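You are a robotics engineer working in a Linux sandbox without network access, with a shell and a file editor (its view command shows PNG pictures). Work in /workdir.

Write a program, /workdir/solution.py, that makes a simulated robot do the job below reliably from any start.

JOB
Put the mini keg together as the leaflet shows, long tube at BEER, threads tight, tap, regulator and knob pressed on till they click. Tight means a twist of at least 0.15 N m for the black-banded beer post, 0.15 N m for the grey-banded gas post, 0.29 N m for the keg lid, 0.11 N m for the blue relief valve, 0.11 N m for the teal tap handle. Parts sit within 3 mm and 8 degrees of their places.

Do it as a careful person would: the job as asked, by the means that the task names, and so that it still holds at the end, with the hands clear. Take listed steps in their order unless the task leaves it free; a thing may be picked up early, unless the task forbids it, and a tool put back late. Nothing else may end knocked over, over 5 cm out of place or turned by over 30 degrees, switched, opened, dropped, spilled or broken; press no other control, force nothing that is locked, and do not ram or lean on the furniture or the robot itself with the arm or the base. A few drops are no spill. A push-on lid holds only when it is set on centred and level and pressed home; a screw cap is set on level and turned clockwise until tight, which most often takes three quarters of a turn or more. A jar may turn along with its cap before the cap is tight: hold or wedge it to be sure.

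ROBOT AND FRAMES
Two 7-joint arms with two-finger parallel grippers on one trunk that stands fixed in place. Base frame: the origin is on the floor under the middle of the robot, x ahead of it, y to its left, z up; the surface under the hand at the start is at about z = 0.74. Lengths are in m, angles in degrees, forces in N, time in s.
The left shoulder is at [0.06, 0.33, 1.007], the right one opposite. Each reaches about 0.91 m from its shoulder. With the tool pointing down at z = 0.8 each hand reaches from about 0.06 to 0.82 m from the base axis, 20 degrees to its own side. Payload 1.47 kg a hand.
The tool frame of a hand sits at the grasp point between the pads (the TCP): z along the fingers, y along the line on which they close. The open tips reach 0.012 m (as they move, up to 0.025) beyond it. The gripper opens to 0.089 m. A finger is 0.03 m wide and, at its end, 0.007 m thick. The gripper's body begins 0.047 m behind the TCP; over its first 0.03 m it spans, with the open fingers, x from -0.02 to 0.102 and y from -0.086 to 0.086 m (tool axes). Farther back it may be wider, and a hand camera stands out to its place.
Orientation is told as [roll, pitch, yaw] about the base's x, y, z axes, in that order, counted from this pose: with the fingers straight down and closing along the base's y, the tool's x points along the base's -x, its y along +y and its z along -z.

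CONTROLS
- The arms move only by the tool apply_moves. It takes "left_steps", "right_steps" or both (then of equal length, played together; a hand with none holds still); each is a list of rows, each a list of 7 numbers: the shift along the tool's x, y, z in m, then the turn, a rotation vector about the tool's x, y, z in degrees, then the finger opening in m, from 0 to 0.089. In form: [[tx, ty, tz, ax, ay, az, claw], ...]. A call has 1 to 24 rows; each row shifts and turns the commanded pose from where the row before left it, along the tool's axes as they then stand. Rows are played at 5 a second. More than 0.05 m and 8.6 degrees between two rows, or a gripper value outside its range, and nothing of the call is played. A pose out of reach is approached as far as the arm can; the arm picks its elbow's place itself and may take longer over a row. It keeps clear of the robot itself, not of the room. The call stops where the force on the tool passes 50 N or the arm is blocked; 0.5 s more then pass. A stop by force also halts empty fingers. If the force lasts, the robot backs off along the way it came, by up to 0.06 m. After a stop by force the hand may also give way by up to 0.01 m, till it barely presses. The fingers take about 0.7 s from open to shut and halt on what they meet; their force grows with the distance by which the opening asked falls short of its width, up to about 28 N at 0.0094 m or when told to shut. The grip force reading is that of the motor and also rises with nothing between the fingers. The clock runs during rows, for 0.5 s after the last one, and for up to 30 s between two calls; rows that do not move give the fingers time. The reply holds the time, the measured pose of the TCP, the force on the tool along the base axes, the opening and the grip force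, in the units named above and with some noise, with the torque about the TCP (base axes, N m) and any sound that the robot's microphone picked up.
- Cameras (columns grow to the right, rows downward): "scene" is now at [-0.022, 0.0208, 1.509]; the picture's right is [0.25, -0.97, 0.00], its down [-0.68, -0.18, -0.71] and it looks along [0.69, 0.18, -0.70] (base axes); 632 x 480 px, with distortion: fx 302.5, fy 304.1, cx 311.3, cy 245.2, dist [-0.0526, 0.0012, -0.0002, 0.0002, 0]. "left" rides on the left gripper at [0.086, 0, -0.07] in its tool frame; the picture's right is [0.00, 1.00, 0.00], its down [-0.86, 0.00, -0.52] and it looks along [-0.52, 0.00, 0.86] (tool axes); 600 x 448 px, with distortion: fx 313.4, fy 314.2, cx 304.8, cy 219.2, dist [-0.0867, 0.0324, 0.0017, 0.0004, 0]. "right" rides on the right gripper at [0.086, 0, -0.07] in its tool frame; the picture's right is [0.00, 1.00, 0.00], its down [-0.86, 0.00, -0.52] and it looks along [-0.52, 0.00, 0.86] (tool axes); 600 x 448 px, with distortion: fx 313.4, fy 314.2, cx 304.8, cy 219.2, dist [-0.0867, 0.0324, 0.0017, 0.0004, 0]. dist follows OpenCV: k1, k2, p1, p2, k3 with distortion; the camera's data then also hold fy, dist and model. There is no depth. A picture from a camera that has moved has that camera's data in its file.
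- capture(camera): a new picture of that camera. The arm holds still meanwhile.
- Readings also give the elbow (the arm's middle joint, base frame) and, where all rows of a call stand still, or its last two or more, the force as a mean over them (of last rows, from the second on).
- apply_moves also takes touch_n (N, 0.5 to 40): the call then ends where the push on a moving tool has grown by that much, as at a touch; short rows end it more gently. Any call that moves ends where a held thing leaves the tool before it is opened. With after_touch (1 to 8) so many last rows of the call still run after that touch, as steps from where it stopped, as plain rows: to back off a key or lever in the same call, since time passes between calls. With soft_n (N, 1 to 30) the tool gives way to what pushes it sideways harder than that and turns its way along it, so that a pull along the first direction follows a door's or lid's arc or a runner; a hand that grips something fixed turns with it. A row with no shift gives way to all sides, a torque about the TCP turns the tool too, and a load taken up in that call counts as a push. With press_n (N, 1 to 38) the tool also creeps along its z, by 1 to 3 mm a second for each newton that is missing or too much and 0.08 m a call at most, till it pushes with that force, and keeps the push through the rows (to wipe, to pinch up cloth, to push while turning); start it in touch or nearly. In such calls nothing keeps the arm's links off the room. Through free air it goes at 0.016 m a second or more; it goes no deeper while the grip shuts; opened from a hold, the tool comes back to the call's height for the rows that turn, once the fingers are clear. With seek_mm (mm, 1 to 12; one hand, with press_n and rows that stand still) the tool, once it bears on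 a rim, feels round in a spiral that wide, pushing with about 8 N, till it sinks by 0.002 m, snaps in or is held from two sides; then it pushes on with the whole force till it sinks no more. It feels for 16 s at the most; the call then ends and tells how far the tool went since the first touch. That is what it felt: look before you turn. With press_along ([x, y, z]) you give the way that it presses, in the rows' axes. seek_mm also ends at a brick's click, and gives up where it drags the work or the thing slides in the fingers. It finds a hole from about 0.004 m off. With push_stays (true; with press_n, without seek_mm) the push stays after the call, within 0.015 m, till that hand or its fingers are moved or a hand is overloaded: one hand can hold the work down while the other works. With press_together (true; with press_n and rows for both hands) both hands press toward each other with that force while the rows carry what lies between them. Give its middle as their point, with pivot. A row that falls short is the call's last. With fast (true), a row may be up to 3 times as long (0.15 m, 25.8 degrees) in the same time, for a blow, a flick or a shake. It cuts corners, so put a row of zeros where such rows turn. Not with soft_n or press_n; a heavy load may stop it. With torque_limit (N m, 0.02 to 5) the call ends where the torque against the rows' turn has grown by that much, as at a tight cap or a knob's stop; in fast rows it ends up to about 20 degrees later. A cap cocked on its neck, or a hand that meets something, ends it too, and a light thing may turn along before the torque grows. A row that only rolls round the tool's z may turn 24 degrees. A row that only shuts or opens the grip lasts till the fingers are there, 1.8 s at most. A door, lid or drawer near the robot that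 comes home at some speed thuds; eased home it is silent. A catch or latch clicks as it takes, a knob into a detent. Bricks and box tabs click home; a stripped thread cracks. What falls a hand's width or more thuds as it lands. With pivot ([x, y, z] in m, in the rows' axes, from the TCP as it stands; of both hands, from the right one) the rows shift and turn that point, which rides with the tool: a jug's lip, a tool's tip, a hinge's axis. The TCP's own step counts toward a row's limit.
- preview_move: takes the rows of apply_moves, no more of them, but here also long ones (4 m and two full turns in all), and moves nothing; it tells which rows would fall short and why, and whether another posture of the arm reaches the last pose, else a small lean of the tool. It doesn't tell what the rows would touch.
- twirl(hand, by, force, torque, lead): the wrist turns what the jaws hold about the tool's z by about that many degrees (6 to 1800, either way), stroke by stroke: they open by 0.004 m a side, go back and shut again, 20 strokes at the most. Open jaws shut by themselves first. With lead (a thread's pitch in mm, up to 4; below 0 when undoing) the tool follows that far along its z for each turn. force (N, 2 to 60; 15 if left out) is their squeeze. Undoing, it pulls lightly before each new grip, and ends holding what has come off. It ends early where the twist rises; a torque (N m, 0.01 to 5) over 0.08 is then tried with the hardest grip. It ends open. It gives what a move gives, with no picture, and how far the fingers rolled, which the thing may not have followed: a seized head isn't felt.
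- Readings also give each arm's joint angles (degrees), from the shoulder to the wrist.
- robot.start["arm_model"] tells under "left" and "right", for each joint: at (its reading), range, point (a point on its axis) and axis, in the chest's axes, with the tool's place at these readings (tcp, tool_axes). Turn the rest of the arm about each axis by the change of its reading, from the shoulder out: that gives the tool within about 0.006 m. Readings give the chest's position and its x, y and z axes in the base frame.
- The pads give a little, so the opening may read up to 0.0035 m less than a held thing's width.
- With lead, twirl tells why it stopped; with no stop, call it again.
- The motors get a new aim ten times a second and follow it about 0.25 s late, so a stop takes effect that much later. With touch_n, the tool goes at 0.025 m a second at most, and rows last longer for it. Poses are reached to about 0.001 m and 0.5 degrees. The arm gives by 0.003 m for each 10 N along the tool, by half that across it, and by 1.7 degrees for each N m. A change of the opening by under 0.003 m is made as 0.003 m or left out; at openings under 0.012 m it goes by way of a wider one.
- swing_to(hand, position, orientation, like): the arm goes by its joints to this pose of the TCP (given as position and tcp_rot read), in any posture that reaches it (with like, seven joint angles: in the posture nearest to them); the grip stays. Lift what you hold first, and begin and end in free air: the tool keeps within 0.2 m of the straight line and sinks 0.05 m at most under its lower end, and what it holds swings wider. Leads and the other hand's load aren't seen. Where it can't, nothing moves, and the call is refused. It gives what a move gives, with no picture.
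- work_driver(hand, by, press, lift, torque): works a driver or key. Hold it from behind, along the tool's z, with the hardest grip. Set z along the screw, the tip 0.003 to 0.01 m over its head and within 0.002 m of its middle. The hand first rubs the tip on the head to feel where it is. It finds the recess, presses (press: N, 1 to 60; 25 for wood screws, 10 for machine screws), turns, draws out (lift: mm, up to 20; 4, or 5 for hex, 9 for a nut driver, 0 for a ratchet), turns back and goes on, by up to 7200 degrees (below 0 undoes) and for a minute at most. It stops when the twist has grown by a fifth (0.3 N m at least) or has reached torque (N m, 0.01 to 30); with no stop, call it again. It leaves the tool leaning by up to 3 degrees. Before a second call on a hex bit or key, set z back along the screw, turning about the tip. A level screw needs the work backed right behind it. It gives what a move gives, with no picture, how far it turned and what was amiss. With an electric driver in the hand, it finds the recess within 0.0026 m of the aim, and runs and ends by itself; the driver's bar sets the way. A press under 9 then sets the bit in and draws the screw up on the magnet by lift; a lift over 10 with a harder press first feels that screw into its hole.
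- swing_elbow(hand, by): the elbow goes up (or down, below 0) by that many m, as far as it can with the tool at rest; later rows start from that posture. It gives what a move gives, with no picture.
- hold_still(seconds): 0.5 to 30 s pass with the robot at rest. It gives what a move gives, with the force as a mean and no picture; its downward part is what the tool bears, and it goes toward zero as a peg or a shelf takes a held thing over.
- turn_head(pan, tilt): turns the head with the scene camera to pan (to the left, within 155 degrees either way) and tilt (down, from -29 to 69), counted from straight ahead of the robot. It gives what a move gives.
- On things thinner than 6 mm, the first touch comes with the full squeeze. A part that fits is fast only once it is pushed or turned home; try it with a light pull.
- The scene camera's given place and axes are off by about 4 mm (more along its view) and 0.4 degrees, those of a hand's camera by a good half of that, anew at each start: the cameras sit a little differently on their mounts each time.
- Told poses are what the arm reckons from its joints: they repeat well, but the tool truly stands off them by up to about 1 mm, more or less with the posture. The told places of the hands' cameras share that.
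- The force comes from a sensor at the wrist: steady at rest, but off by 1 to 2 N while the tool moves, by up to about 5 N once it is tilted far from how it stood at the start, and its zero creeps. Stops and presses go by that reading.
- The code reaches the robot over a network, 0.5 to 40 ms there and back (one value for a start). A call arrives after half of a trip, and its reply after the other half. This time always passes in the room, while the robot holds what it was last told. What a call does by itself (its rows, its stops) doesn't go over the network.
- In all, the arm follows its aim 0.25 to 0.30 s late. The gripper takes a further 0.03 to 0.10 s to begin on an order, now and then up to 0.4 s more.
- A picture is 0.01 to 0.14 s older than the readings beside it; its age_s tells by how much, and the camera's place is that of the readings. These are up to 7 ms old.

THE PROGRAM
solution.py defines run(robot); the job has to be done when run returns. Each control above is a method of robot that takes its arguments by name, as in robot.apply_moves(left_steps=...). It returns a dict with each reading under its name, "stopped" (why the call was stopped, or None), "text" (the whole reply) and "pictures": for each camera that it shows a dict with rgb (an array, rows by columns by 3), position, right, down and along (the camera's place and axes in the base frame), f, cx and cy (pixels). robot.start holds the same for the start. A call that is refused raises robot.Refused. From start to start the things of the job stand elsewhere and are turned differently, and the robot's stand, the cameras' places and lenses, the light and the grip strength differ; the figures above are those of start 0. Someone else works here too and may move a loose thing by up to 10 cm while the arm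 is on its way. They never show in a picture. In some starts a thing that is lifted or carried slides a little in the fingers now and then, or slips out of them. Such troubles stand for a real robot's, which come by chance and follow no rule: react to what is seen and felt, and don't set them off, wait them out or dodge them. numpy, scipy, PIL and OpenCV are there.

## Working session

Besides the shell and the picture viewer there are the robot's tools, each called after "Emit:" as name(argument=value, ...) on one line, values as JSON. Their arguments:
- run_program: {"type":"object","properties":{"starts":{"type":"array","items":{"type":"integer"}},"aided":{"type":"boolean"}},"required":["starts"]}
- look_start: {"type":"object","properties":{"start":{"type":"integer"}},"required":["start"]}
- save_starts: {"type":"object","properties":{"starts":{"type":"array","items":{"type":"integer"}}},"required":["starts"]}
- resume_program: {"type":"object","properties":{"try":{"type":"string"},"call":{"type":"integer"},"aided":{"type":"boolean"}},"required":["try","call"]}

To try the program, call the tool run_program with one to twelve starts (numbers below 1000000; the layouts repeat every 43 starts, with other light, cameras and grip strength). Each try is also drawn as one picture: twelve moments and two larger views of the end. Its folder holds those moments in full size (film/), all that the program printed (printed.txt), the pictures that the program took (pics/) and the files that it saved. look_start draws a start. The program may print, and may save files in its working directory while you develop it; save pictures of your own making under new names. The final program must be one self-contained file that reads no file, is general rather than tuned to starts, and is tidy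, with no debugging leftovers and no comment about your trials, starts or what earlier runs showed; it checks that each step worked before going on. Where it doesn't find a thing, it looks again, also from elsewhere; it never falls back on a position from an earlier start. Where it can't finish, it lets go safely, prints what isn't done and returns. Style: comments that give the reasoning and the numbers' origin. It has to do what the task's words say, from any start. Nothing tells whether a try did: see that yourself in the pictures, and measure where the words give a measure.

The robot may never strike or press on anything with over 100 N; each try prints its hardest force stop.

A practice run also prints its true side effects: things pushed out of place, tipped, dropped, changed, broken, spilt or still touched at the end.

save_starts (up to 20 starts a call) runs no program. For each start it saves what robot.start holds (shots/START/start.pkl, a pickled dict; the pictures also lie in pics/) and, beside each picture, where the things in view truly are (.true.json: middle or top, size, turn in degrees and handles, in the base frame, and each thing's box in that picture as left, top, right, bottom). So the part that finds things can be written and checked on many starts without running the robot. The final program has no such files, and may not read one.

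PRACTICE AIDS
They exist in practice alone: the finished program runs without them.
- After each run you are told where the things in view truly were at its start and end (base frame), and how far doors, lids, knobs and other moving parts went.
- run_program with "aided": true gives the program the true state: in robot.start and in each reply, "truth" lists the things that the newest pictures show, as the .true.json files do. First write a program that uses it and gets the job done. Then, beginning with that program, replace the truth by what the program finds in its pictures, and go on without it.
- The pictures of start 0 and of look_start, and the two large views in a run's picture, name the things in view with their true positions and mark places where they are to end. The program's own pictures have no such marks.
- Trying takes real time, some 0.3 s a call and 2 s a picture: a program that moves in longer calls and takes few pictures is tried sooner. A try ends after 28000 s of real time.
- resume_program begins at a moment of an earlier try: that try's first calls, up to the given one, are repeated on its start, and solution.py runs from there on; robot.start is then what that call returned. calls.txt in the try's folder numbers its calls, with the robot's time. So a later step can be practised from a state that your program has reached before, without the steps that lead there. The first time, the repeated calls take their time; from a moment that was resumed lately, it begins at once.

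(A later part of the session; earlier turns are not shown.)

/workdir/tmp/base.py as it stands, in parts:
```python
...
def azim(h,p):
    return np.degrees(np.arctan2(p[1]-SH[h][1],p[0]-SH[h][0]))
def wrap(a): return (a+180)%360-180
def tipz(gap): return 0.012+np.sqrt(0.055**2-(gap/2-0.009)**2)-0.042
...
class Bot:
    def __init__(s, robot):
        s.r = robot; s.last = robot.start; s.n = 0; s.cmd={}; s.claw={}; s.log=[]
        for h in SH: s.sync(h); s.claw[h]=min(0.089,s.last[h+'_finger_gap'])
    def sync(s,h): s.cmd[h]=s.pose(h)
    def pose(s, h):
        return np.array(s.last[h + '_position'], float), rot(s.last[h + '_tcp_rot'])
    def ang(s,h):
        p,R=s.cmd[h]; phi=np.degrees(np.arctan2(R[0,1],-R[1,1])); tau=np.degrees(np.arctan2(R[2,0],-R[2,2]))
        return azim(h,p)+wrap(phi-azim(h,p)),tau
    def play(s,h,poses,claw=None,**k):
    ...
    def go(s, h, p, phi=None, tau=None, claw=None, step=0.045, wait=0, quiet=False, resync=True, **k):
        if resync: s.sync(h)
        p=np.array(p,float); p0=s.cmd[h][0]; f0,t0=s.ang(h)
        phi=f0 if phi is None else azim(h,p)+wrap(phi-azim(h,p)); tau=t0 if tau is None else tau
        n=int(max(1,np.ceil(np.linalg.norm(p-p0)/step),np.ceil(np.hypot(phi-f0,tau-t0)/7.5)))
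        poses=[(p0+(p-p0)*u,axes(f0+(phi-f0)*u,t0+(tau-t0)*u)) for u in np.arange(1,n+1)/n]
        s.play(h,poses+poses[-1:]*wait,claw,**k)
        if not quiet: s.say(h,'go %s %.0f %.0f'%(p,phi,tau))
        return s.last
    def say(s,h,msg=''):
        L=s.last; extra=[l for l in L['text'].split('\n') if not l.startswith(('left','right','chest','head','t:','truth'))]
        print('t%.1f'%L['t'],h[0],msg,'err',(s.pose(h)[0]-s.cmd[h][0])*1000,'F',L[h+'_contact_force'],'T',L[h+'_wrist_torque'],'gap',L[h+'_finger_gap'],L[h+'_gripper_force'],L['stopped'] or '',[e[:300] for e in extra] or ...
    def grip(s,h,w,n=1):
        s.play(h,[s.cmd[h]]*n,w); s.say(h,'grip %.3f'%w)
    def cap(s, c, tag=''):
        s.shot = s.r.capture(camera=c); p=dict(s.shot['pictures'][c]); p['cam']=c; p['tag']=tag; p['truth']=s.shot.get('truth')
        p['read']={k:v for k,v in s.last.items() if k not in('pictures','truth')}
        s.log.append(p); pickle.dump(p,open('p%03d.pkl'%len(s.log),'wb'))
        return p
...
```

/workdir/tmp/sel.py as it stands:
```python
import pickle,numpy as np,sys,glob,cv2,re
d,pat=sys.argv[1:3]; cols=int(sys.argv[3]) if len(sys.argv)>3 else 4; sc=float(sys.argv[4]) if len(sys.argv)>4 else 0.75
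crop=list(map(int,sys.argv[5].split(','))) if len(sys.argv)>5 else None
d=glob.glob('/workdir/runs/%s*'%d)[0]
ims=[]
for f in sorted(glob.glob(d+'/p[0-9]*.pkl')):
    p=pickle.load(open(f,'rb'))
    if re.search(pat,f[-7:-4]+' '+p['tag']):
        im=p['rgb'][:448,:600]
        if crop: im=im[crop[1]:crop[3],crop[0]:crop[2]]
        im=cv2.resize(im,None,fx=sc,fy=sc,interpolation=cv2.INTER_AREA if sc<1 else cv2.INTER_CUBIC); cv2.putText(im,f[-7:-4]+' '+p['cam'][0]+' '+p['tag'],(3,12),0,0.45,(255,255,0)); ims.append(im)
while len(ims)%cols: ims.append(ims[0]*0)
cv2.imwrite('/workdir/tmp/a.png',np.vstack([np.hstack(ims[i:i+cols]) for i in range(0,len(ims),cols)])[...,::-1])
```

View /workdir/tmp/a.png

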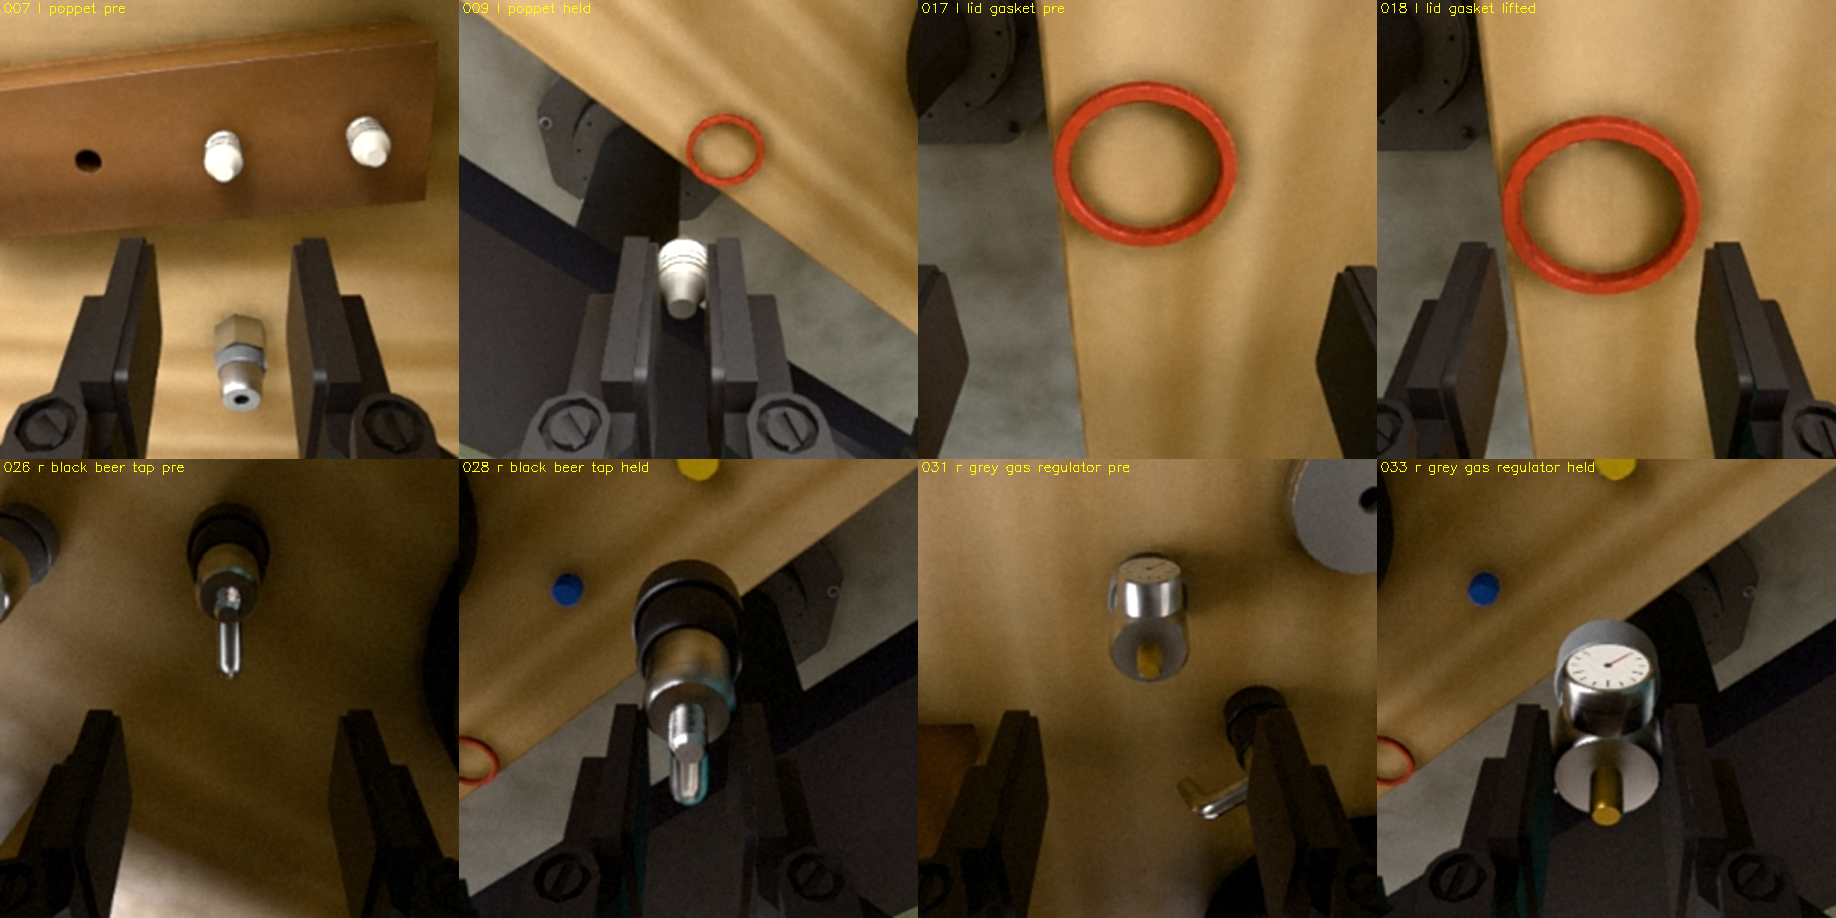

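```bash
cd /workdir; cat > tmp/exp.py <<'EOF'
class X(Bot):
    T={}
    def upd(s,tr):
        for t in tr or []: s.T[t['name']]=t
    def tell(s,name,tr=None,near=None):
        for t in tr or s.shot['truth']:
            if t['name']==name: print('   truth',name,t['centre'],t.get('yaw'),t.get('tilt'),t.get('foot_top_z'),{k:v for k,v in t.items() if k not in('name','centre','yaw','tilt','foot_top_z','size','box')})
    def pick(s,h,name,xy,ztip,w,phi,g=0.02,close=0.0,off=(0,0)):
        z=ztip+tipz(g)
        s.go(h,[min(xy[0],0.6),xy[1],1.04],phi,0,claw=w,quiet=True); s.go(h,[*xy,z+0.06],wait=2,quiet=True); tr=s.cap(h,name+' pre')['truth']
        xy=np.array(min([t for t in tr if t['name']==name],key=lambda t:np.hypot(*(np.array(t['centre'][:2])-xy)))['centre'][:2])+off
        s.go(h,[*xy,z+0.03],wait=1,quiet=True); s.go(h,[*xy,z],wait=1,touch_n=5,quiet=True)
        s.grip(h,close); s.cap(h,name+' gripped')
        s.go(h,[*xy,z+0.04],wait=2,quiet=True); s.cap(h,name+' lifted'); s.go(h,[min(xy[0],0.6),xy[1],1.07],quiet=True)
        return z
    def put(s,h,name,xy,z0,z1,phi,n=2,high=1.07):
        s.go(h,[*xy,high],phi,0,quiet=True); s.go(h,[*xy,z0+0.005],wait=2,quiet=True); s.go(h,[*xy,z0],wait=2,quiet=True); s.cap(h,name+' over'); s.tell(name)
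        s.go(h,[*xy,z1],touch_n=n,step=0.003,quiet=True); s.say(h,name+' put z=%.4f of %.4f'%(s.pose(h)[0][2],z1)); s.cap(h,name+' in'); s.tell(name)
    def leave(s,h,name,w,z=1.05):
        s.grip(h,w); p=s.pose(h)[0]; s.go(h,[p[0],p[1],p[2]+0.04],quiet=True); s.cap(h,name+' left'); s.tell(name); s.go(h,[p[0],p[1],max(z,p[2]+0.04)],quiet=True)
    def twirl(s,h,**k):
        s.last=s.r.twirl(hand=h,**k); s.sync(h); s.claw[h]=min(0.089,s.last[h+'_finger_gap']); s.say(h,'twirl %s z=%.4f'%(k,s.pose(h)[0][2]))
BEER=np.array([0.55,-0.068]); GAS=np.array([0.55,0.068]); NECK=np.array([0.55,0.0])
EOF
sed -i "s/\[e\[:300\] for e in extra\] or ''/[e[:400] for e in extra if not e.startswith('stopped')] or ''/; s/L\['stopped'\] or ''/(L['stopped'] or '')[:90]/" tmp/base.py
cat tmp/base.py tmp/exp.py > solution.py; cat >> solution.py <<'EOF'
def run(robot):
    b = X(robot); h='left'
    b.go('right',[0.35,-0.4,1.05],0,0,quiet=True); b.go('left',[0.35,0.4,1.05],0,0,quiet=True)
    z=b.pick(h,'long dip tube',[0.587,0.328],0.885,0.03,90); d=z-0.748
    b.put(h,'long dip tube',BEER,0.912+d+0.003,0.912+d-0.145,20,high=1.085); b.leave(h,'long dip tube',0.03)
    z=b.pick(h,'short dip tube',[0.692,0.116],0.775,0.03,60); d=z-0.74
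    b.put(h,'short dip tube',GAS,0.912+d+0.003,0.912+d-0.04,20); b.leave(h,'short dip tube',0.03)
    for xy,port in (([0.598,0.232],BEER),([0.604,0.185],GAS)):
        z=b.pick(h,'poppet',xy,0.773,0.03,0); d=z-0.76
        b.put(h,'poppet',port,0.918+d+0.003,0.918+d-0.012,20); b.leave(h,'poppet',0.03)
    z=b.pick(h,'grey-banded gas post',[0.479,0.225],0.767,0.045,120); d=z-0.74
    b.put(h,'grey-banded gas post',GAS,0.938+d+0.003,0.898+d,20)
    b.twirl(h,by=360,force=20,torque=0.2,lead=1.5); b.cap(h,'tw'); b.tell('grey-banded gas post')
    b.twirl(h,by=360,force=20,torque=0.2,lead=1.5); b.cap(h,'tw'); b.tell('grey-banded gas post')
EOF
```

```text
(no output)
```

Emit:
run_program(starts=[14], aided=true)

```text
start 14: the program ran to its end; ended at 176 s after 103 calls; force stops 0; side effects: none; picture: runs/009_start14/film.png
truly, at the start (base frame, m): long dip tube middle [0.587, 0.328, 0.82], turned -83.0 degrees; poppet middle [0.598, 0.232, 0.772], turned -83.0 degrees; short dip tube middle [0.692, 0.116, 0.759], turned -83.0 degrees; poppet middle [0.604, 0.185, 0.772], turned -83.0 degrees; lid gasket middle [0.341, 0.116, 0.743], turned -62.0 degrees; black-banded beer post middle [0.717, 0.289, 0.76], turned -95.0 degrees; black beer tap middle [0.637, -0.17, 0.772], turned 125.0 degrees; grey-banded gas post middle [0.479, 0.225, 0.76], turned -138.0 degrees; grey gas regulator middle [0.671, -0.253, 0.772], turned -4.0 degrees; keg lid middle [0.588, -0.285, 0.749], turned -3.0 degrees; blue relief valve middle [0.401, -0.086, 0.75], turned 3.0 degrees; teal tap handle middle [0.521, -0.216, 0.767], turned -141.0 degrees; yellow pressure knob middle [0.411, -0.217, 0.747], turned 26.0 degrees; valve rest middle [0.52,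 -0.27, 0.745], turned -90.0 degrees; mini keg middle [0.55, 0.0, 0.843], turned -90.0 degrees; worn washer middle [0.41, -0.5, 0.744], turned -90.0 degrees
truly, at the end (base frame, m): poppet middle [0.55, -0.068, 0.921], turned -63.0 degrees; lid gasket middle [0.341, 0.116, 0.743], turned -62.0 degrees; black-banded beer post middle [0.717, 0.289, 0.76], turned -95.0 degrees; black beer tap middle [0.637, -0.17, 0.772], turned 125.0 degrees; grey-banded gas post middle [0.55, 0.068, 0.922], turned 124.0 degrees; grey gas regulator middle [0.671, -0.253, 0.772], turned -4.0 degrees; keg lid middle [0.588, -0.285, 0.749], turned -3.0 degrees; blue relief valve middle [0.401, -0.086, 0.75], turned 3.0 degrees; teal tap handle middle [0.521, -0.216, 0.767], turned -141.0 degrees; yellow pressure knob middle [0.411, -0.217, 0.747], turned 26.0 degrees; mini keg middle [0.55, 0.0, 0.843], turned -90.0 degrees; tube stand middle [0.595, 0.256, 0.754], turned -84.0 degrees; leaflet middle [0.861, 0.025, 0.973], turned -92.0 degrees; worn washer middle [0.41, -0.5, 0.744], turned -90.0 degrees; leaflet riser middle [0.863, 0.025, 0.79], turned -92.0 degrees; new washer middle [0.51, -0.5, 0.756], turned -90.0 degrees
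-0.2, -0.2] T [0.03, 0.02, 0.0] gap 0.03 0.0  
   truth short dip tube [0.551, 0.068, 0.897] -123.0 0 [0.878, 0.917] {}
t73.6 l grip 0.000 err [-0.3     0.      0.5091] F [0.2, -0.4, 0.2] T [0.05, 0.03, 0.0] gap 0.012 24.2  
   truth poppet [0.55, -0.068, 0.934] -63.0 0 [0.921, 0.946] {}
t83.4 l poppet put z=0.9473 of 0.9440 err [0. 0. 0.] F [0.0, -0.3, 0.2] T [0.05, 0.03, 0.0] gap 0.012 24.0 stopped in row 6 (left hand): the force on the tool changed by as much as was asked; the c 
   truth poppet [0.55, -0.068, 0.922] -63.0 0 [0.909, 0.934] {}
t84.4 l grip 0.030 err [ 0.   0.  -0.1] F [0.1, -0.2, -0.1] T [0.04, 0.02, -0.01] gap 0.03 0.0  
   truth poppet [0.55, -0.068, 0.921] -63.0 0 [0.909, 0.934] {}
t95.8 l grip 0.000 err [-0.4    -0.5     0.2091] F [0.0, -0.3, 0.2] T [0.05, 0.0, 0.0] gap 0.012 24.6  
   truth poppet [0.55, -0.068, 0.921] -63.0 0 [0.909, 0.934] {}
   truth poppet [0.55, 0.067, 0.934] -64.0 0 [0.921, 0.946] {}
t104.8 l poppet put z=0.9471 of 0.9440 err [0. 0. 0.] F [0.3, -0.3, 0.3] T [0.03, 0.01, -0.01] gap 0.012 23.8 stopped in row 6 (left hand): the force on the tool changed by as much as was asked; the c 
   truth poppet [0.55, -0.068, 0.921] -63.0 0 [0.909, 0.934] {}
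   truth poppet [0.55, 0.068, 0.922] -64.0 0 [0.909, 0.934] {}
t105.8 l grip 0.030 err [-0.1  0.  -0.1] F [0.1, -0.3, -0.2] T [0.04, 0.02, 0.0] gap 0.03 0.1  
   truth poppet [0.55, -0.068, 0.921] -63.0 0 [0.909, 0.934] {}
   truth poppet [0.55, 0.068, 0.921] -63.0 0 [0.909, 0.934] {}
t117.3 l grip 0.000 err [-0.2     0.4    -0.2909] F [0.2, -0.2, 0.0] T [0.03, 0.02, 0.0] gap 0.0192 24.0  
   truth grey-banded gas post [0.55, 0.068, 0.962] 123.0 0 [0.942, 0.982] {}
t129.9 l grey-banded gas post put z=0.9562 of 0.9500 err [0. 0. 0.] F [0.0, -0.2, 0.3] T [0.05, 0.02, 0.0] gap 0.0192 24.2 stopped in row 15 (left hand): the force on the tool changed by as much as was asked; the  
   truth grey-banded gas post [0.55, 0.068, 0.925] 123.0 0 [0.905, 0.945] {}
t148.6 l twirl {'by': 360, 'force': 20, 'torque': 0.2, 'lead': 1.5} z=0.9544 err [0. 0. 0.] F [0.2, -0.2, 0.1] T [0.04, 0.03, 0.0] gap 0.0293 0.1  ['fingers rolled: 360.0', 'strokes: 3']
   truth grey-banded gas post [0.55, 0.068, 0.923] 123.0 0 [0.903, 0.943] {}
t175.5 l twirl {'by': 360, 'force': 20, 'torque': 0.2, 'lead': 1.5} z=0.9533 err [0. 0. 0.] F [0.2, -0.1, 0.0] T [0.02, 0.02, 0.0] gap 0.0293 0.1  ['fingers rolled: 360.0', 'strokes: 3']
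   truth grey-banded gas post [0.55, 0.068, 0.922] 124.0 0 [0.902, 0.942] {}
```

```bash
cd /workdir; head -12 runs/009_start14/printed.txt | cut -c1-160; tail -2 runs/009_start14/calls.txt
cat tmp/base.py tmp/exp.py > solution.py; cat >> solution.py <<'EOF'
def run(robot):
    b = X(robot); h='left'
    b.twirl(h,by=720,force=20,torque=0.2,lead=1.5); print(b.last['text']); b.cap(h,'tw'); b.tell('grey-banded gas post')
    b.leave(h,'grey-banded gas post',0.04)
    n='black-banded beer post'
    z=b.pick(h,n,[0.717,0.289],0.767,0.045,60); d=z-0.74
    b.put(h,n,BEER+[0.001,0],0.938+d+0.003,0.898+d,20)
    b.twirl(h,by=1800,force=20,torque=0.2,lead=1.5); b.cap(h,'tw'); b.tell(n)
    b.leave(h,n,0.04)
    n='lid gasket'; xy=np.array([0.341,0.116]); b.go(h,[*xy,1.0],90,0,claw=0.07,quiet=True)
    for w in (0.055,0.05,0.04,0.03):
        z=0.7405+tipz(w)
        b.go(h,[*xy,z+0.03],claw=0.07,wait=2,quiet=True); xy=np.array([t for t in b.cap(h,'x')['truth'] if t['name']==n][0]['centre'][:2]); b.go(h,[*xy,z],wait=2,quiet=True); b.grip(h,w,3); b.cap(h,'g%.3f'%w)
        b.go(h,[*xy,z+0.01],wait=4,step=0.005); b.cap(h,'gl%.3f'%w); b.tell(n); b.go(h,[*xy,z],wait=2,quiet=True); b.grip(h,0.07)
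    z=0.741+tipz(0.01); p=xy+[0.0255,0]
    b.go(h,[*p,z+0.03],claw=0.022,wait=2,quiet=True); b.go(h,[*p,z],wait=2,quiet=True); b.grip(h,0.0,3); b.cap(h,'gwall'); b.go(h,[*p,z+0.02],wait=4,step=0.005); b.cap(h,'gl wall'); b.tell(n)
EOF
```

```text
t19.5 l grip 0.000 err [0.2    0.     0.0091] F [0.0, -0.2, 0.2] T [0.03, 0.03, 0.01] gap 0.0144 24.0  
   truth long dip tube [0.55, -0.069, 0.987] -154.0 0 [0.914, 1.059] {}
t39.4 l long dip tube put z=0.9365 of 0.9290 err [0. 0. 0.] F [-0.4, 0.0, 0.2] T [0.06, -0.01, 0.0] gap 0.0139 23.9 stopped in row 24 (left hand): the force on 
   truth long dip tube [0.55, -0.068, 0.847] -153.0 1 [0.775, 0.92] {}
t40.4 l grip 0.030 err [ 0.   0.  -0.1] F [-0.1, -0.4, -0.2] T [0.06, -0.01, 0.0] gap 0.03 0.1  
   truth long dip tube [0.55, -0.068, 0.844] -150.0 0 [0.772, 0.917] {}
t50.4 l grip 0.000 err [-0.3     0.4    -0.5909] F [0.0, -0.2, 0.0] T [0.03, 0.0, 0.0] gap 0.0144 24.2  
   truth short dip tube [0.55, 0.068, 0.935] -123.0 0 [0.915, 0.954] {}
t63.3 l short dip tube put z=0.9374 of 0.9320 err [0. 0. 0.] F [0.0, -0.1, 0.4] T [0.01, 0.01, 0.0] gap 0.0144 23.6 stopped in row 15 (left hand): the force on 
   truth short dip tube [0.551, 0.068, 0.898] -123.0 0 [0.878, 0.917] {}
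t64.3 l grip 0.030 err [ 0.   0.  -0.1] F [0.1, -0.2, -0.2] T [0.03, 0.02, 0.0] gap 0.03 0.0  
   truth short dip tube [0.551, 0.068, 0.897] -123.0 0 [0.878, 0.917] {}
102 175.5 s twirl
103 175.5 s capture
```

Emit:
resume_program(try="runs/009_start14", call=102, aided=true)

```text
start 14: the program ran to its end; ended at 343 s after 71 calls; force stops 0; side effects: none; picture: runs/010_start14/film.png
truly, at the start (base frame, m): long dip tube middle [0.587, 0.328, 0.82], turned -83.0 degrees; poppet middle [0.598, 0.232, 0.772], turned -83.0 degrees; short dip tube middle [0.692, 0.116, 0.759], turned -83.0 degrees; poppet middle [0.604, 0.185, 0.772], turned -83.0 degrees; lid gasket middle [0.341, 0.116, 0.743], turned -62.0 degrees; black-banded beer post middle [0.717, 0.289, 0.76], turned -95.0 degrees; black beer tap middle [0.637, -0.17, 0.772], turned 125.0 degrees; grey-banded gas post middle [0.479, 0.225, 0.76], turned -138.0 degrees; grey gas regulator middle [0.671, -0.253, 0.772], turned -4.0 degrees; keg lid middle [0.588, -0.285, 0.749], turned -3.0 degrees; blue relief valve middle [0.401, -0.086, 0.75], turned 3.0 degrees; teal tap handle middle [0.521, -0.216, 0.767], turned -141.0 degrees; yellow pressure knob middle [0.411, -0.217, 0.747], turned 26.0 degrees; valve rest middle [0.52, -0.27, 0.745], turned -90.0 degrees; mini keg middle [0.55, 0.0, 0.843], turned -90.0 degrees; worn washer middle [0.41, -0.5, 0.744], turned -90.0 degrees
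truly, at the end (base frame, m): lid gasket middle [0.339, 0.116, 0.743], turned -57.0 degrees; black-banded beer post middle [0.55, -0.068, 0.921], turned 161.0 degrees; black beer tap middle [0.637, -0.17, 0.772], turned 125.0 degrees; grey-banded gas post middle [0.55, 0.068, 0.92], turned 131.0 degrees; grey gas regulator middle [0.671, -0.253, 0.772], turned -4.0 degrees; keg lid middle [0.588, -0.285, 0.749], turned -3.0 degrees; blue relief valve middle [0.401, -0.086, 0.75], turned 3.0 degrees; teal tap handle middle [0.521, -0.216, 0.767], turned -141.0 degrees; yellow pressure knob middle [0.411, -0.217, 0.747], turned 26.0 degrees; mini keg middle [0.55, 0.0, 0.843], turned -90.0 degrees; worn washer middle [0.41, -0.5, 0.744], turned -90.0 degrees; new washer middle [0.51, -0.5, 0.756], turned -90.0 degrees; washer block middle [0.51, -0.5, 0.749], turned -90.0 degrees; knurled bonnet middle [0.41, -0.6, 0.75], turned 90.0 degrees; valve rest middle [0.52, -0.27, 0.745], turned -90.0 degrees; blue gas hose middle [0.395, 0.509, 0.744]
orce on the tool changed by as much as was asked; the  
   truth black-banded beer post [0.552, -0.068, 0.932] -136.0 0 [0.912, 0.952] {}
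t297.4 l twirl {'by': 1800, 'force': 20, 'torque': 0.2, 'lead': 1.5} z=0.9586 err [0. 0. 0.] F [0.4, -0.2, 0.1] T [0.04, 0.07, 0.0] gap 0.0304 0.0  ['fingers rolled: 1140.0', 'strokes: 7']
   truth black-banded beer post [0.55, -0.068, 0.921] 161.0 0 [0.901, 0.941] {}
t298.4 l grip 0.040 err [0. 0. 0.] F [0.4, -0.1, 0.1] T [0.03, 0.05, 0.0] gap 0.0404 0.1  
   truth black-banded beer post [0.55, -0.068, 0.921] 161.0 0 [0.901, 0.941] {}
t306.3 l grip 0.055 err [-2.9    -1.9    60.9047] F [0.3, -0.3, 0.0] T [0.06, 0.04, 0.0] gap 0.0552 0.0  
t307.5 l go [0.341  0.116  0.7723] 91 1 err [-1.9     0.     39.3047] F [0.2, -0.3, 0.0] T [0.05, 0.03, 0.0] gap 0.0552 0.0  
   truth lid gasket [0.341, 0.116, 0.743] -62.0 0 [0.74, 0.746] {}
t309.8 l grip 0.070 err [-2.3    -0.6    12.3047] F [0.5, -0.2, 0.1] T [0.04, 0.07, 0.0] gap 0.0703 0.0  
t313.6 l grip 0.050 err [ 0.5    -0.6     0.2787] F [0.5, -0.6, 0.6] T [0.06, 0.06, 0.0] gap 0.0508 0.9  
t315.4 l go [0.341  0.116  0.7731] 93 1 err [-0.4     0.6    -0.4213] F [0.5, -0.4, 0.0] T [0.07, 0.07, 0.0] gap 0.0504 0.0  
   truth lid gasket [0.341, 0.117, 0.743] -62.0 0 [0.74, 0.746] {}
t318.6 l grip 0.070 err [ 0.4    -0.7     5.6787] F [0.3, -0.3, -0.2] T [0.05, 0.05, 0.0] gap 0.0696 0.0  
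t322.6 l grip 0.040 err [ 0.3    -0.1     0.0112] F [0.4, -0.4, 0.6] T [0.07, 0.07, 0.0] gap 0.0404 0.6  
t324.4 l go [0.341  0.117  0.7744] 93 1 err [-0.2     0.      0.2112] F [0.4, -0.4, 0.0] T [0.07, 0.07, -0.01] gap 0.0396 0.0  
   truth lid gasket [0.34, 0.117, 0.743] -60.0 0 [0.74, 0.746] {}
t327.6 l grip 0.070 err [0.     0.     5.8112] F [0.1, -0.3, 0.0] T [0.05, 0.02, -0.01] gap 0.0696 0.0  
t331.6 l grip 0.030 err [-0.4     0.3     0.7283] F [-0.1, 0.6, 3.4] T [0.07, 0.08, -0.02] gap 0.0312 3.4  
t333.4 l go [0.34   0.117  0.7752] 93 1 err [-0.4    -0.1    -1.6717] F [0.6, -0.3, 0.0] T [0.04, 0.09, 0.0] gap 0.0312 3.3  
   truth lid gasket [0.34, 0.117, 0.751] -59.0 0 [0.747, 0.754] {}
t336.6 l grip 0.070 err [-0.1     0.      0.5283] F [0.2, -0.2, 0.2] T [0.05, 0.03, 0.0] gap 0.0701 0.0  
t340.4 l grip 0.000 err [-7.5     3.4     4.2456] F [6.9, 1.5, 13.7] T [-0.11, -0.17, 0.06] gap 0.0 18.1  
t343.4 l go [0.3655 0.117  0.7859] 96 1 err [-3.8    -0.7    -6.7544] F [0.7, -0.3, 0.3] T [0.05, 0.1, -0.01] gap 0.0 18.2  
   truth lid gasket [0.339, 0.116, 0.743] -57.0 0 [0.74, 0.746] {}
```

```bash
cd /workdir; head -32 runs/010_start14/printed.txt | cut -c1-260 | grep -v "^right\|^chest\|^head"; python3 tmp/sel.py 010 ' g' 5 1.4 170,110,440,380
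```

```text
t209.3 l twirl {'by': 720, 'force': 20, 'torque': 0.2, 'lead': 1.5} z=0.9529 err [0. 0. 0.] F [0.1, -0.1, 0.2] T [0.03, 0.01, 0.0] gap 0.0295 0.1 the twist at the wrist rose to the torque asked for ['fingers rolled: 343.0', 'strokes: 4']
t: 209.3
left_position: [0.5502, 0.0682, 0.9529]
left_tcp_rot: [-0.1, -0.8, 80.0]
left_contact_force: [0.1, -0.1, 0.2]
left_mean force: [0.1, -0.17, 0.3]
left_wrist_torque: [0.03, 0.01, 0.0]
left_finger_gap: 0.0295
left_gripper_force: 0.1
left_joint angles: [0.4, 19.9, 32.6, 97.1, -12.4, 66.7, -63.5]
left_elbow: [0.2009, 0.301, 1.267]
fingers rolled: 343.0
strokes: 4
stopped: the twist at the wrist rose to the torque asked for
   truth grey-banded gas post [0.55, 0.068, 0.92] 131.0 0 [0.9, 0.94] {}
t210.3 l grip 0.040 err [0. 0. 0.] F [0.1, -0.2, 0.4] T [0.03, 0.01, 0.0] gap 0.0396 0.1  
   truth grey-banded gas post [0.55, 0.068, 0.92] 131.0 0 [0.9, 0.94] {}
t223.2 l grip 0.000 err [-0.8    -0.2    -0.6909] F [0.4, 0.0, 0.1] T [0.01, 0.08, 0.0] gap 0.0196 24.5  
   truth black-banded beer post [0.552, -0.067, 0.962] -136.0 0 [0.942, 0.982] {}
t235.9 l black-banded beer post put z=0.9635 of 0.9500 err [0. 0. 0.] F [0.6, -0.2, 0.6] T [0.0, 0.07, 0.0] gap 0.0196 23.8 stopped in row 12 (left hand): the force on the tool changed by as much as was asked; the  
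```

View /workdir/tmp/a.png

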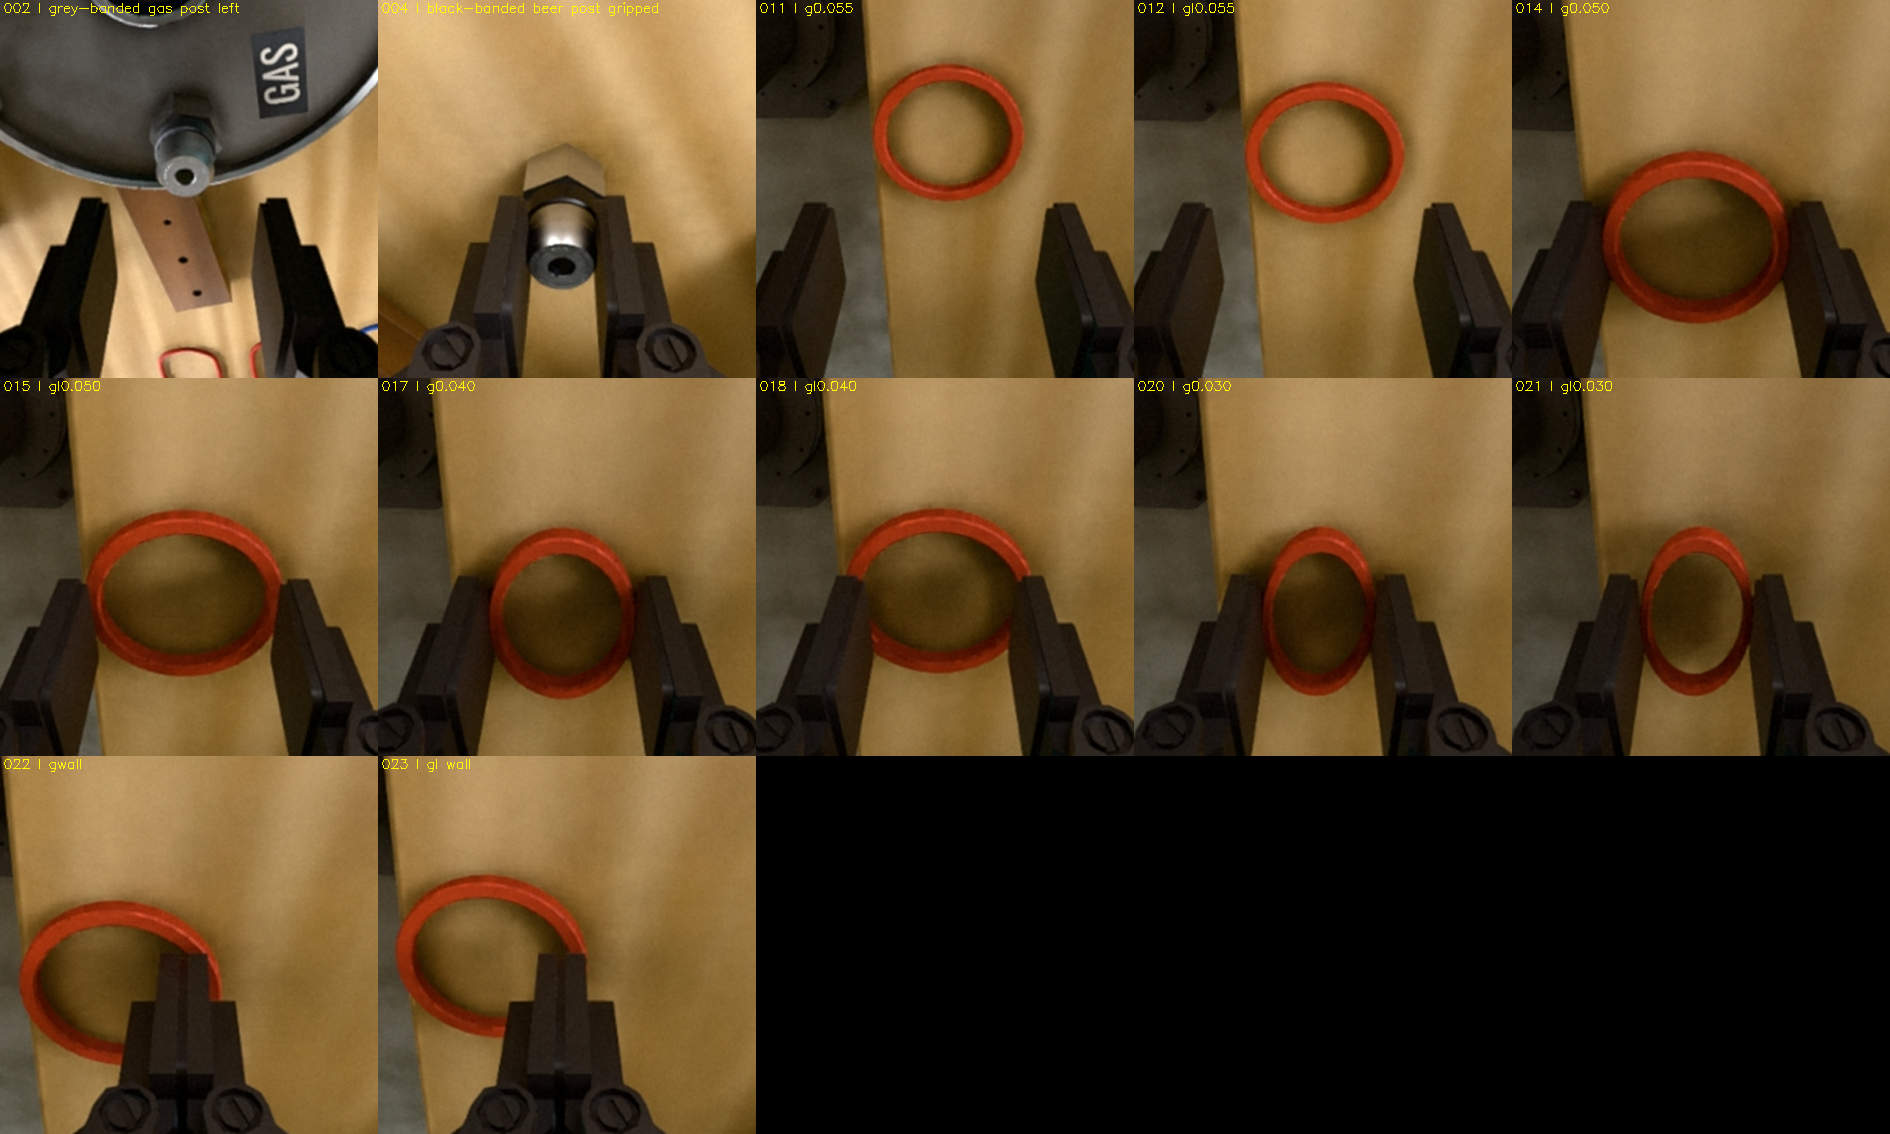

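```bash
cd /workdir; sed -n '112,132p' runs/010_start14/calls.txt | tr '\n' ';'; tail -50 runs/010_start14/calls.txt | tr '\n' ';'; python3 - <<'EOF'
import pickle
for n in (9,10,11,12,13,22):
    p=pickle.load(open('runs/010_start14/p%03d.pkl'%n,'rb')); r=p['read']; print(n,p['tag'],r['t'],r['left_position'],r['left_tcp_rot'],r['left_joint angles'],r['left_elbow'],r['stopped'],[k for k in r if not k.startswith(('left_','right_','chest','head'))])
    if n==10: print(r['text'])
EOF
```

```text
112 220.2 s apply_moves;113 222.2 s apply_moves;114 223.2 s apply_moves;115 223.2 s capture;116 224.4 s apply_moves;117 224.4 s capture;118 226.3 s apply_moves;119 229.5 s apply_moves;120 231.7 s apply_moves;121 232.9 s apply_moves;122 232.9 s capture;123 235.9 s apply_moves;124 235.9 s capture;125 297.4 s twirl;126 297.4 s capture;127 298.4 s apply_moves;128 299.3 s apply_moves;129 299.4 s capture;130 300.4 s apply_moves;131 302.5 s apply_moves;132 304.1 s apply_moves;124 235.9 s capture;125 297.4 s twirl;126 297.4 s capture;127 298.4 s apply_moves;128 299.3 s apply_moves;129 299.4 s capture;130 300.4 s apply_moves;131 302.5 s apply_moves;132 304.1 s apply_moves;133 304.1 s capture;134 304.9 s apply_moves;135 306.3 s apply_moves;136 306.3 s capture;137 307.5 s apply_moves;138 307.5 s capture;139 308.8 s apply_moves;140 309.8 s apply_moves;141 311.0 s apply_moves;142 311.0 s capture;143 312.2 s apply_moves;144 313.6 s apply_moves;145 313.6 s capture;146 315.4 s apply_moves;147 315.4 s capture;148 316.6 s apply_moves;149 318.6 s apply_moves;150 319.8 s apply_moves;151 319.8 s capture;152 321.0 s apply_moves;153 322.6 s apply_moves;154 322.6 s capture;155 324.4 s apply_moves;156 324.4 s capture;157 325.6 s apply_moves;158 327.6 s apply_moves;159 328.8 s apply_moves;160 328.8 s capture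;161 330.0 s apply_moves;162 331.6 s apply_moves;163 331.6 s capture;164 333.4 s apply_moves;165 333.4 s capture;166 335.4 s apply_moves;167 336.6 s apply_moves;168 337.9 s apply_moves;169 338.8 s apply_moves;170 340.4 s apply_moves;171 340.4 s capture;172 343.4 s apply_moves;173 343.4 s capture;9 black-banded beer post left 299.3 [0.551, -0.0684, 0.9991] [-0.1, -0.6, -40.4] [12.5, 39.7, 44.3, 65.4, -26.6, 84.0, -168.1] [0.2628, 0.247, 1.209] None ['stopped', 'text', 't', "left joints allow a turn about the tool's z of"]
10 x 304.1 [0.34, 0.1156, 0.8344] [0.0, 0.0, -89.8] [-43.4, 117.8, 111.6, 143.3, -91.2, 124.6, -175.7] [0.288, 0.4792, 0.888] None ['stopped', 'text', 't', 'left hand out of reach, approached as far as the arm can', "left joints allow a turn about the tool's z of"]
t: 304.1
left_position: [0.34, 0.1156, 0.8344]
left_tcp_rot: [0.0, 0.0, -89.8]
left_contact_force: [0.2, -0.4, 0.0]
left_wrist_torque: [0.06, 0.03, 0.0]
left_finger_gap: 0.0703
left_gripper_force: 0.1
left_joint angles: [-43.4, 117.8, 111.6, 143.3, -91.2, 124.6, -175.7]
left_elbow: [0.288, 0.4792, 0.888]
left hand out of reach, approached as far as the arm can: row 5 (row 5: joint 2, 7 at its end (1 is at the shoulder); short by 0.042 m and 0.0 degrees)
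right_position: [0.3497, -0.4002, 1.0489]
right_tcp_rot: [0.1, 0.1, -180.0]
right_contact_force: [0.6, -0.4, -0.3]
right_wrist_torque: [0.06, 0.08, -0.01]
right_finger_gap: 0.0888
right_gripper_force: 0.0
right_joint angles: [19.0, -40.0, -23.3, 134.7, -14.9, 83.0, 2.5]
right_elbow: [-0.076, -0.399, 1.2631]
left joints allow a turn about the tool's z of: [0.0, -350.0]
chest position: [0.0, 0.0001, 1.0069]
chest axes: [[1.0, 0.0, 0.0], [0.0, 1.0, 0.0], [0.0, 0.0, 1.0]]
head pan, tilt: [0.8, 55.0]
11 g0.055 306.3 [0.3381, 0.1141, 0.8232] [0.1, 0.5, -89.1] [-44.1, 118.0, 109.3, 143.8, -92.8, 124.0, -175.1] [0.2859, 0.4799, 0.8851] None ['stopped', 'text', 't', "left joints allow a turn about the tool's z of"]
12 gl0.055 307.5 [0.3391, 0.116, 0.8116] [-0.2, 0.7, -88.5] [-47.8, 112.2, 104.9, 144.2, -91.5, 117.1, -175.4] [0.2831, 0.501, 0.9091] None ['stopped', 'text', 't', 'left hand out of reach, approached as far as the arm can', "left joints allow a turn about the tool's z of"]
13 x 311.0 [0.3408, 0.1161, 0.7927] [-0.1, 1.0, -87.4] [-52.5, 91.9, 96.5, 144.6, -85.6, 96.3, -175.3] [0.2803, 0.5311, 1.0028] None ['stopped', 'text', 't', "left joints allow a turn about the tool's z of"]
22 gwall 340.4 [0.358, 0.1204, 0.7701] [0.5, 0.7, -83.8] [-52.4, 108.7, 96.0, 143.5, -97.2, 109.2, -175.0] [0.2721, 0.519, 0.918] None ['stopped', 'text', 't', "left joints allow a turn about the tool's z of"]
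```

```bash
cd /workdir; python3 - <<'EOF'
s=open('tmp/base.py').read()
s=s.replace("return azim(h,p)+wrap(phi-azim(h,p)),tau","g=azim(h,p)+s.last[h+'_joint angles'][6]*(1 if h=='left' else -1)\n        return g+wrap(phi-g),tau")
s=s.replace("        if not quiet: s.say","        if not quiet or any('reach' in k for k in s.last): s.say")
open('tmp/base.py','w').write(s)
s=open('tmp/exp.py').read()
s=s.replace("BEER=","""    def elbow(s,h):
        s.last=s.r.swing_elbow(hand=h,by=0.3); s.say(h,'elbow %s'%s.last[h+'_joint angles'])
BEER=""")
open('tmp/exp.py','w').write(s)
EOF
cat tmp/base.py tmp/exp.py > solution.py; cat >> solution.py <<'EOF'
def run(robot):
    b = X(robot); h='left'
    b.go(h,[*BEER,0.957],20,0,wait=2)
    b.twirl(h,by=720,force=20,torque=0.22,lead=1.5); b.leave(h,'black-banded beer post',0.04); b.go(h,[0.5,0.1,1.05],20,0); b.elbow(h)
    n='lid gasket'; xy=np.array([0.341,0.116]); b.go(h,[*xy,1.0],90,0,claw=0.022)
    z=0.741+tipz(0.01); p=xy+[0.0245,0]
    b.go(h,[*p,z+0.03],wait=2,quiet=True); b.go(h,[*p,z+0.01],wait=2,quiet=True); b.go(h,[*p,z],wait=2); b.grip(h,0.0,3); b.cap(h,'gwall'); b.tell(n); b.go(h,[*p,z+0.02],wait=4,step=0.005); b.cap(h,'gl wall'); b.tell(n)
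    g=np.array([t for t in b.shot['truth'] if t['name']==n][0]['centre'])-b.pose(h)[0]; print(g)
    b.go(h,[0.36,0.116,1.0],quiet=True)
    b.put(h,n,NECK-g[:2],0.916+z-0.74+0.003,0.91+z-0.74,90,n=1.5,high=1.0); b.leave(h,n,0.02)
    b.go(h,[0.35,0.4,1.05],0,0,quiet=True)
    h='right'; n='keg lid'
    z=b.pick(h,n,[0.588,-0.285],0.748,0.08,-90,g=0.058); d=z-0.74
    b.put(h,n,NECK,0.916+d+0.003,0.9+d,0,high=1.0)
    b.twirl(h,by=1440,force=20,torque=0.42,lead=1.5); b.cap(h,'tw'); b.tell(n); b.leave(h,n,0.07); b.go(h,[0.5,-0.1,1.05],0,0); b.elbow(h)
    n='blue relief valve'
    z=b.pick(h,n,[0.401,-0.086],0.75,0.04,-130); d=z-0.74
    b.put(h,n,NECK,0.924+d+0.003,0.91+d,0,high=1.0)
    b.twirl(h,by=1440,force=20,torque=0.16,lead=1.0); b.cap(h,'tw'); b.tell(n); b.leave(h,n,0.04); b.go(h,[0.5,-0.1,1.05],0,0); b.elbow(h)
    for n,xy,phi,port in (('black beer tap',[0.637,-0.17],-145,BEER),('grey gas regulator',[0.671,-0.253],-94,GAS)):
        z=b.pick(h,n,xy,0.778,0.05,phi); d=z-0.74
        b.put(h,n,port,0.94+d+0.003,0.915+d,0 if 'tap' in n else 180,n=3,high=1.03)
        for k in range(6):
            p=b.pose(h)[0]; b.play(h,[(b.cmd[h][0]-[0,0,0.0015],b.cmd[h][1])]*3); b.say(h,'press z=%.4f'%b.pose(h)[0][2])
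            if b.last['right_contact_force'][2]>28: break
        b.cap(h,n+' pressed'); b.tell(n); b.leave(h,n,0.05)
EOF
```

```text
(no output)
```

Emit:
resume_program(try="runs/010_start14", call=128, aided=true)

```text
start 14: the program ran to its end; ended at 641 s after 132 calls; force stops 0; side effects: none; picture: runs/011_start14/film.png
truly, at the start (base frame, m): long dip tube middle [0.587, 0.328, 0.82], turned -83.0 degrees; poppet middle [0.598, 0.232, 0.772], turned -83.0 degrees; short dip tube middle [0.692, 0.116, 0.759], turned -83.0 degrees; poppet middle [0.604, 0.185, 0.772], turned -83.0 degrees; lid gasket middle [0.341, 0.116, 0.743], turned -62.0 degrees; black-banded beer post middle [0.717, 0.289, 0.76], turned -95.0 degrees; black beer tap middle [0.637, -0.17, 0.772], turned 125.0 degrees; grey-banded gas post middle [0.479, 0.225, 0.76], turned -138.0 degrees; grey gas regulator middle [0.671, -0.253, 0.772], turned -4.0 degrees; keg lid middle [0.588, -0.285, 0.749], turned -3.0 degrees; blue relief valve middle [0.401, -0.086, 0.75], turned 3.0 degrees; teal tap handle middle [0.521, -0.216, 0.767], turned -141.0 degrees; yellow pressure knob middle [0.411, -0.217, 0.747], turned 26.0 degrees; valve rest middle [0.52, -0.27, 0.745], turned -90.0 degrees; mini keg middle [0.55, 0.0, 0.843], turned -90.0 degrees; worn washer middle [0.41, -0.5, 0.744], turned -90.0 degrees
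truly, at the end (base frame, m): long dip tube middle [0.55, -0.068, 0.844], turned -151.0 degrees; poppet middle [0.55, 0.068, 0.921], turned -64.0 degrees; lid gasket middle [0.549, 0.0, 0.903], turned -66.0 degrees; black-banded beer post middle [0.55, -0.068, 0.92], turned -11.0 degrees; black beer tap middle [0.607, -0.03, 0.91], turned 54.0 degrees; grey-banded gas post middle [0.55, 0.068, 0.92], turned 131.0 degrees; grey gas regulator middle [0.546, 0.068, 0.96], turned -88.0 degrees; keg lid middle [0.55, 0.0, 0.916], turned 134.0 degrees; blue relief valve middle [0.55, 0.0, 0.93], turned -176.0 degrees; teal tap handle middle [0.521, -0.216, 0.767], turned -141.0 degrees; yellow pressure knob middle [0.411, -0.217, 0.747], turned 26.0 degrees; mini keg middle [0.55, 0.0, 0.843], turned -90.0 degrees; blue gas hose middle [0.395, 0.509, 0.744]; leaflet middle [0.861, 0.025, 0.973], turned -92.0 degrees; tube stand middle [0.595, 0.256, 0.754], turned -84.0 degrees; blue hose plug middle [0.361, 0.599, 0.748], turned 0.0 degrees
975] -91.0 0 [0.942, 1.007] {}
t595.9 r black beer tap put z=1.0036 of 0.9780 err [0. 0. 0.] F [0.5, -0.1, 0.0] T [0.02, 0.01, -0.01] gap 0.0204 23.9 stopped in row 3 (right hand): the force on the tool changed by as much as was asked; the  
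   truth black beer tap [0.55, -0.067, 0.972] -91.0 1 [0.94, 1.005] {}
t597.1 r press z=1.0036 err [0.  0.  1.5] F [0.2, -0.3, 2.4] T [0.0, 0.04, -0.01] gap 0.0204 24.4  
t598.2 r press z=1.0034 err [0.3 0.  2.8] F [0.1, -0.3, 4.9] T [-0.04, 0.01, -0.01] gap 0.0204 23.8  
t599.4 r press z=1.0034 err [0.2 0.  4.3] F [1.0, -0.7, 6.2] T [0.01, 0.0, 0.0] gap 0.0204 24.3  
t600.6 r press z=1.0032 err [1.3 0.2 5.6] F [1.0, -0.5, 7.5] T [-0.03, -0.04, -0.01] gap 0.0204 24.1  
t601.8 r press z=1.0029 err [1.8 0.2 6.8] F [1.5, -0.7, 9.3] T [-0.05, -0.14, -0.01] gap 0.0204 24.1  
t603.0 r press z=1.0028 err [2.3 0.  8.2] F [1.9, -0.7, 10.0] T [-0.07, -0.13, -0.01] gap 0.0204 24.0  
   truth black beer tap [0.552, -0.067, 0.973] -91.0 4 [0.938, 1.007] {}
t604.6 r grip 0.050 err [2.3 0.  8.2] F [0.0, -0.1, 0.5] T [0.02, 0.0, -0.01] gap 0.0504 0.1  
   truth black beer tap [0.607, -0.03, 0.91] 54.0 95 [0.885, 0.936] {}
t616.0 r grip 0.000 err [0.2    0.4    0.1091] F [0.2, 0.2, 0.9] T [0.0, 0.07, -0.02] gap 0.0281 23.5  
   truth grey gas regulator [0.549, 0.068, 0.975] -90.0 1 [0.943, 1.007] {}
t631.2 r grey gas regulator put z=1.0022 of 0.9780 err [0. 0. 0.] F [-0.3, 0.0, -0.4] T [0.01, 0.07, -0.01] gap 0.0281 23.5 stopped in row 3 (right hand): the force on the tool changed by as much as was asked; the  
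   truth grey gas regulator [0.548, 0.069, 0.971] -90.0 1 [0.939, 1.003] {}
t632.4 r press z=1.0020 err [-0.1  0.   1.3] F [-0.7, -0.2, 1.5] T [0.04, 0.03, -0.01] gap 0.0281 23.7  
t633.6 r press z=1.0018 err [0.5 0.  2.6] F [-1.3, -0.5, 3.5] T [-0.03, 0.14, 0.0] gap 0.0281 23.4  
t634.8 r press z=0.9974 err [-0.5  0.1 -0.3] F [-2.5, -0.2, -1.4] T [0.01, 0.13, -0.01] gap 0.0281 24.1  
t636.0 r press z=0.9974 err [-0.3  0.1  1.2] F [-2.3, -0.5, -0.2] T [0.0, 0.19, -0.01] gap 0.0281 24.5  
t637.1 r press z=0.9953 err [0.9 0.  0.6] F [-0.4, 0.3, 0.0] T [-0.03, 0.11, -0.01] gap 0.0281 24.0  
t638.3 r press z=0.9935 err [0.7 0.  0.3] F [-0.3, -0.2, -0.3] T [0.05, 0.03, 0.0] gap 0.0281 23.6  
   truth grey gas regulator [0.548, 0.068, 0.963] -90.0 5 [0.93, 0.997] {}
t639.7 r grip 0.050 err [0.8 0.  0.4] F [0.6, -0.1, 0.7] T [0.02, 0.08, -0.01] gap 0.0499 0.0  
   truth grey gas regulator [0.546, 0.068, 0.96] -88.0 0 [0.928, 0.991] {}
```

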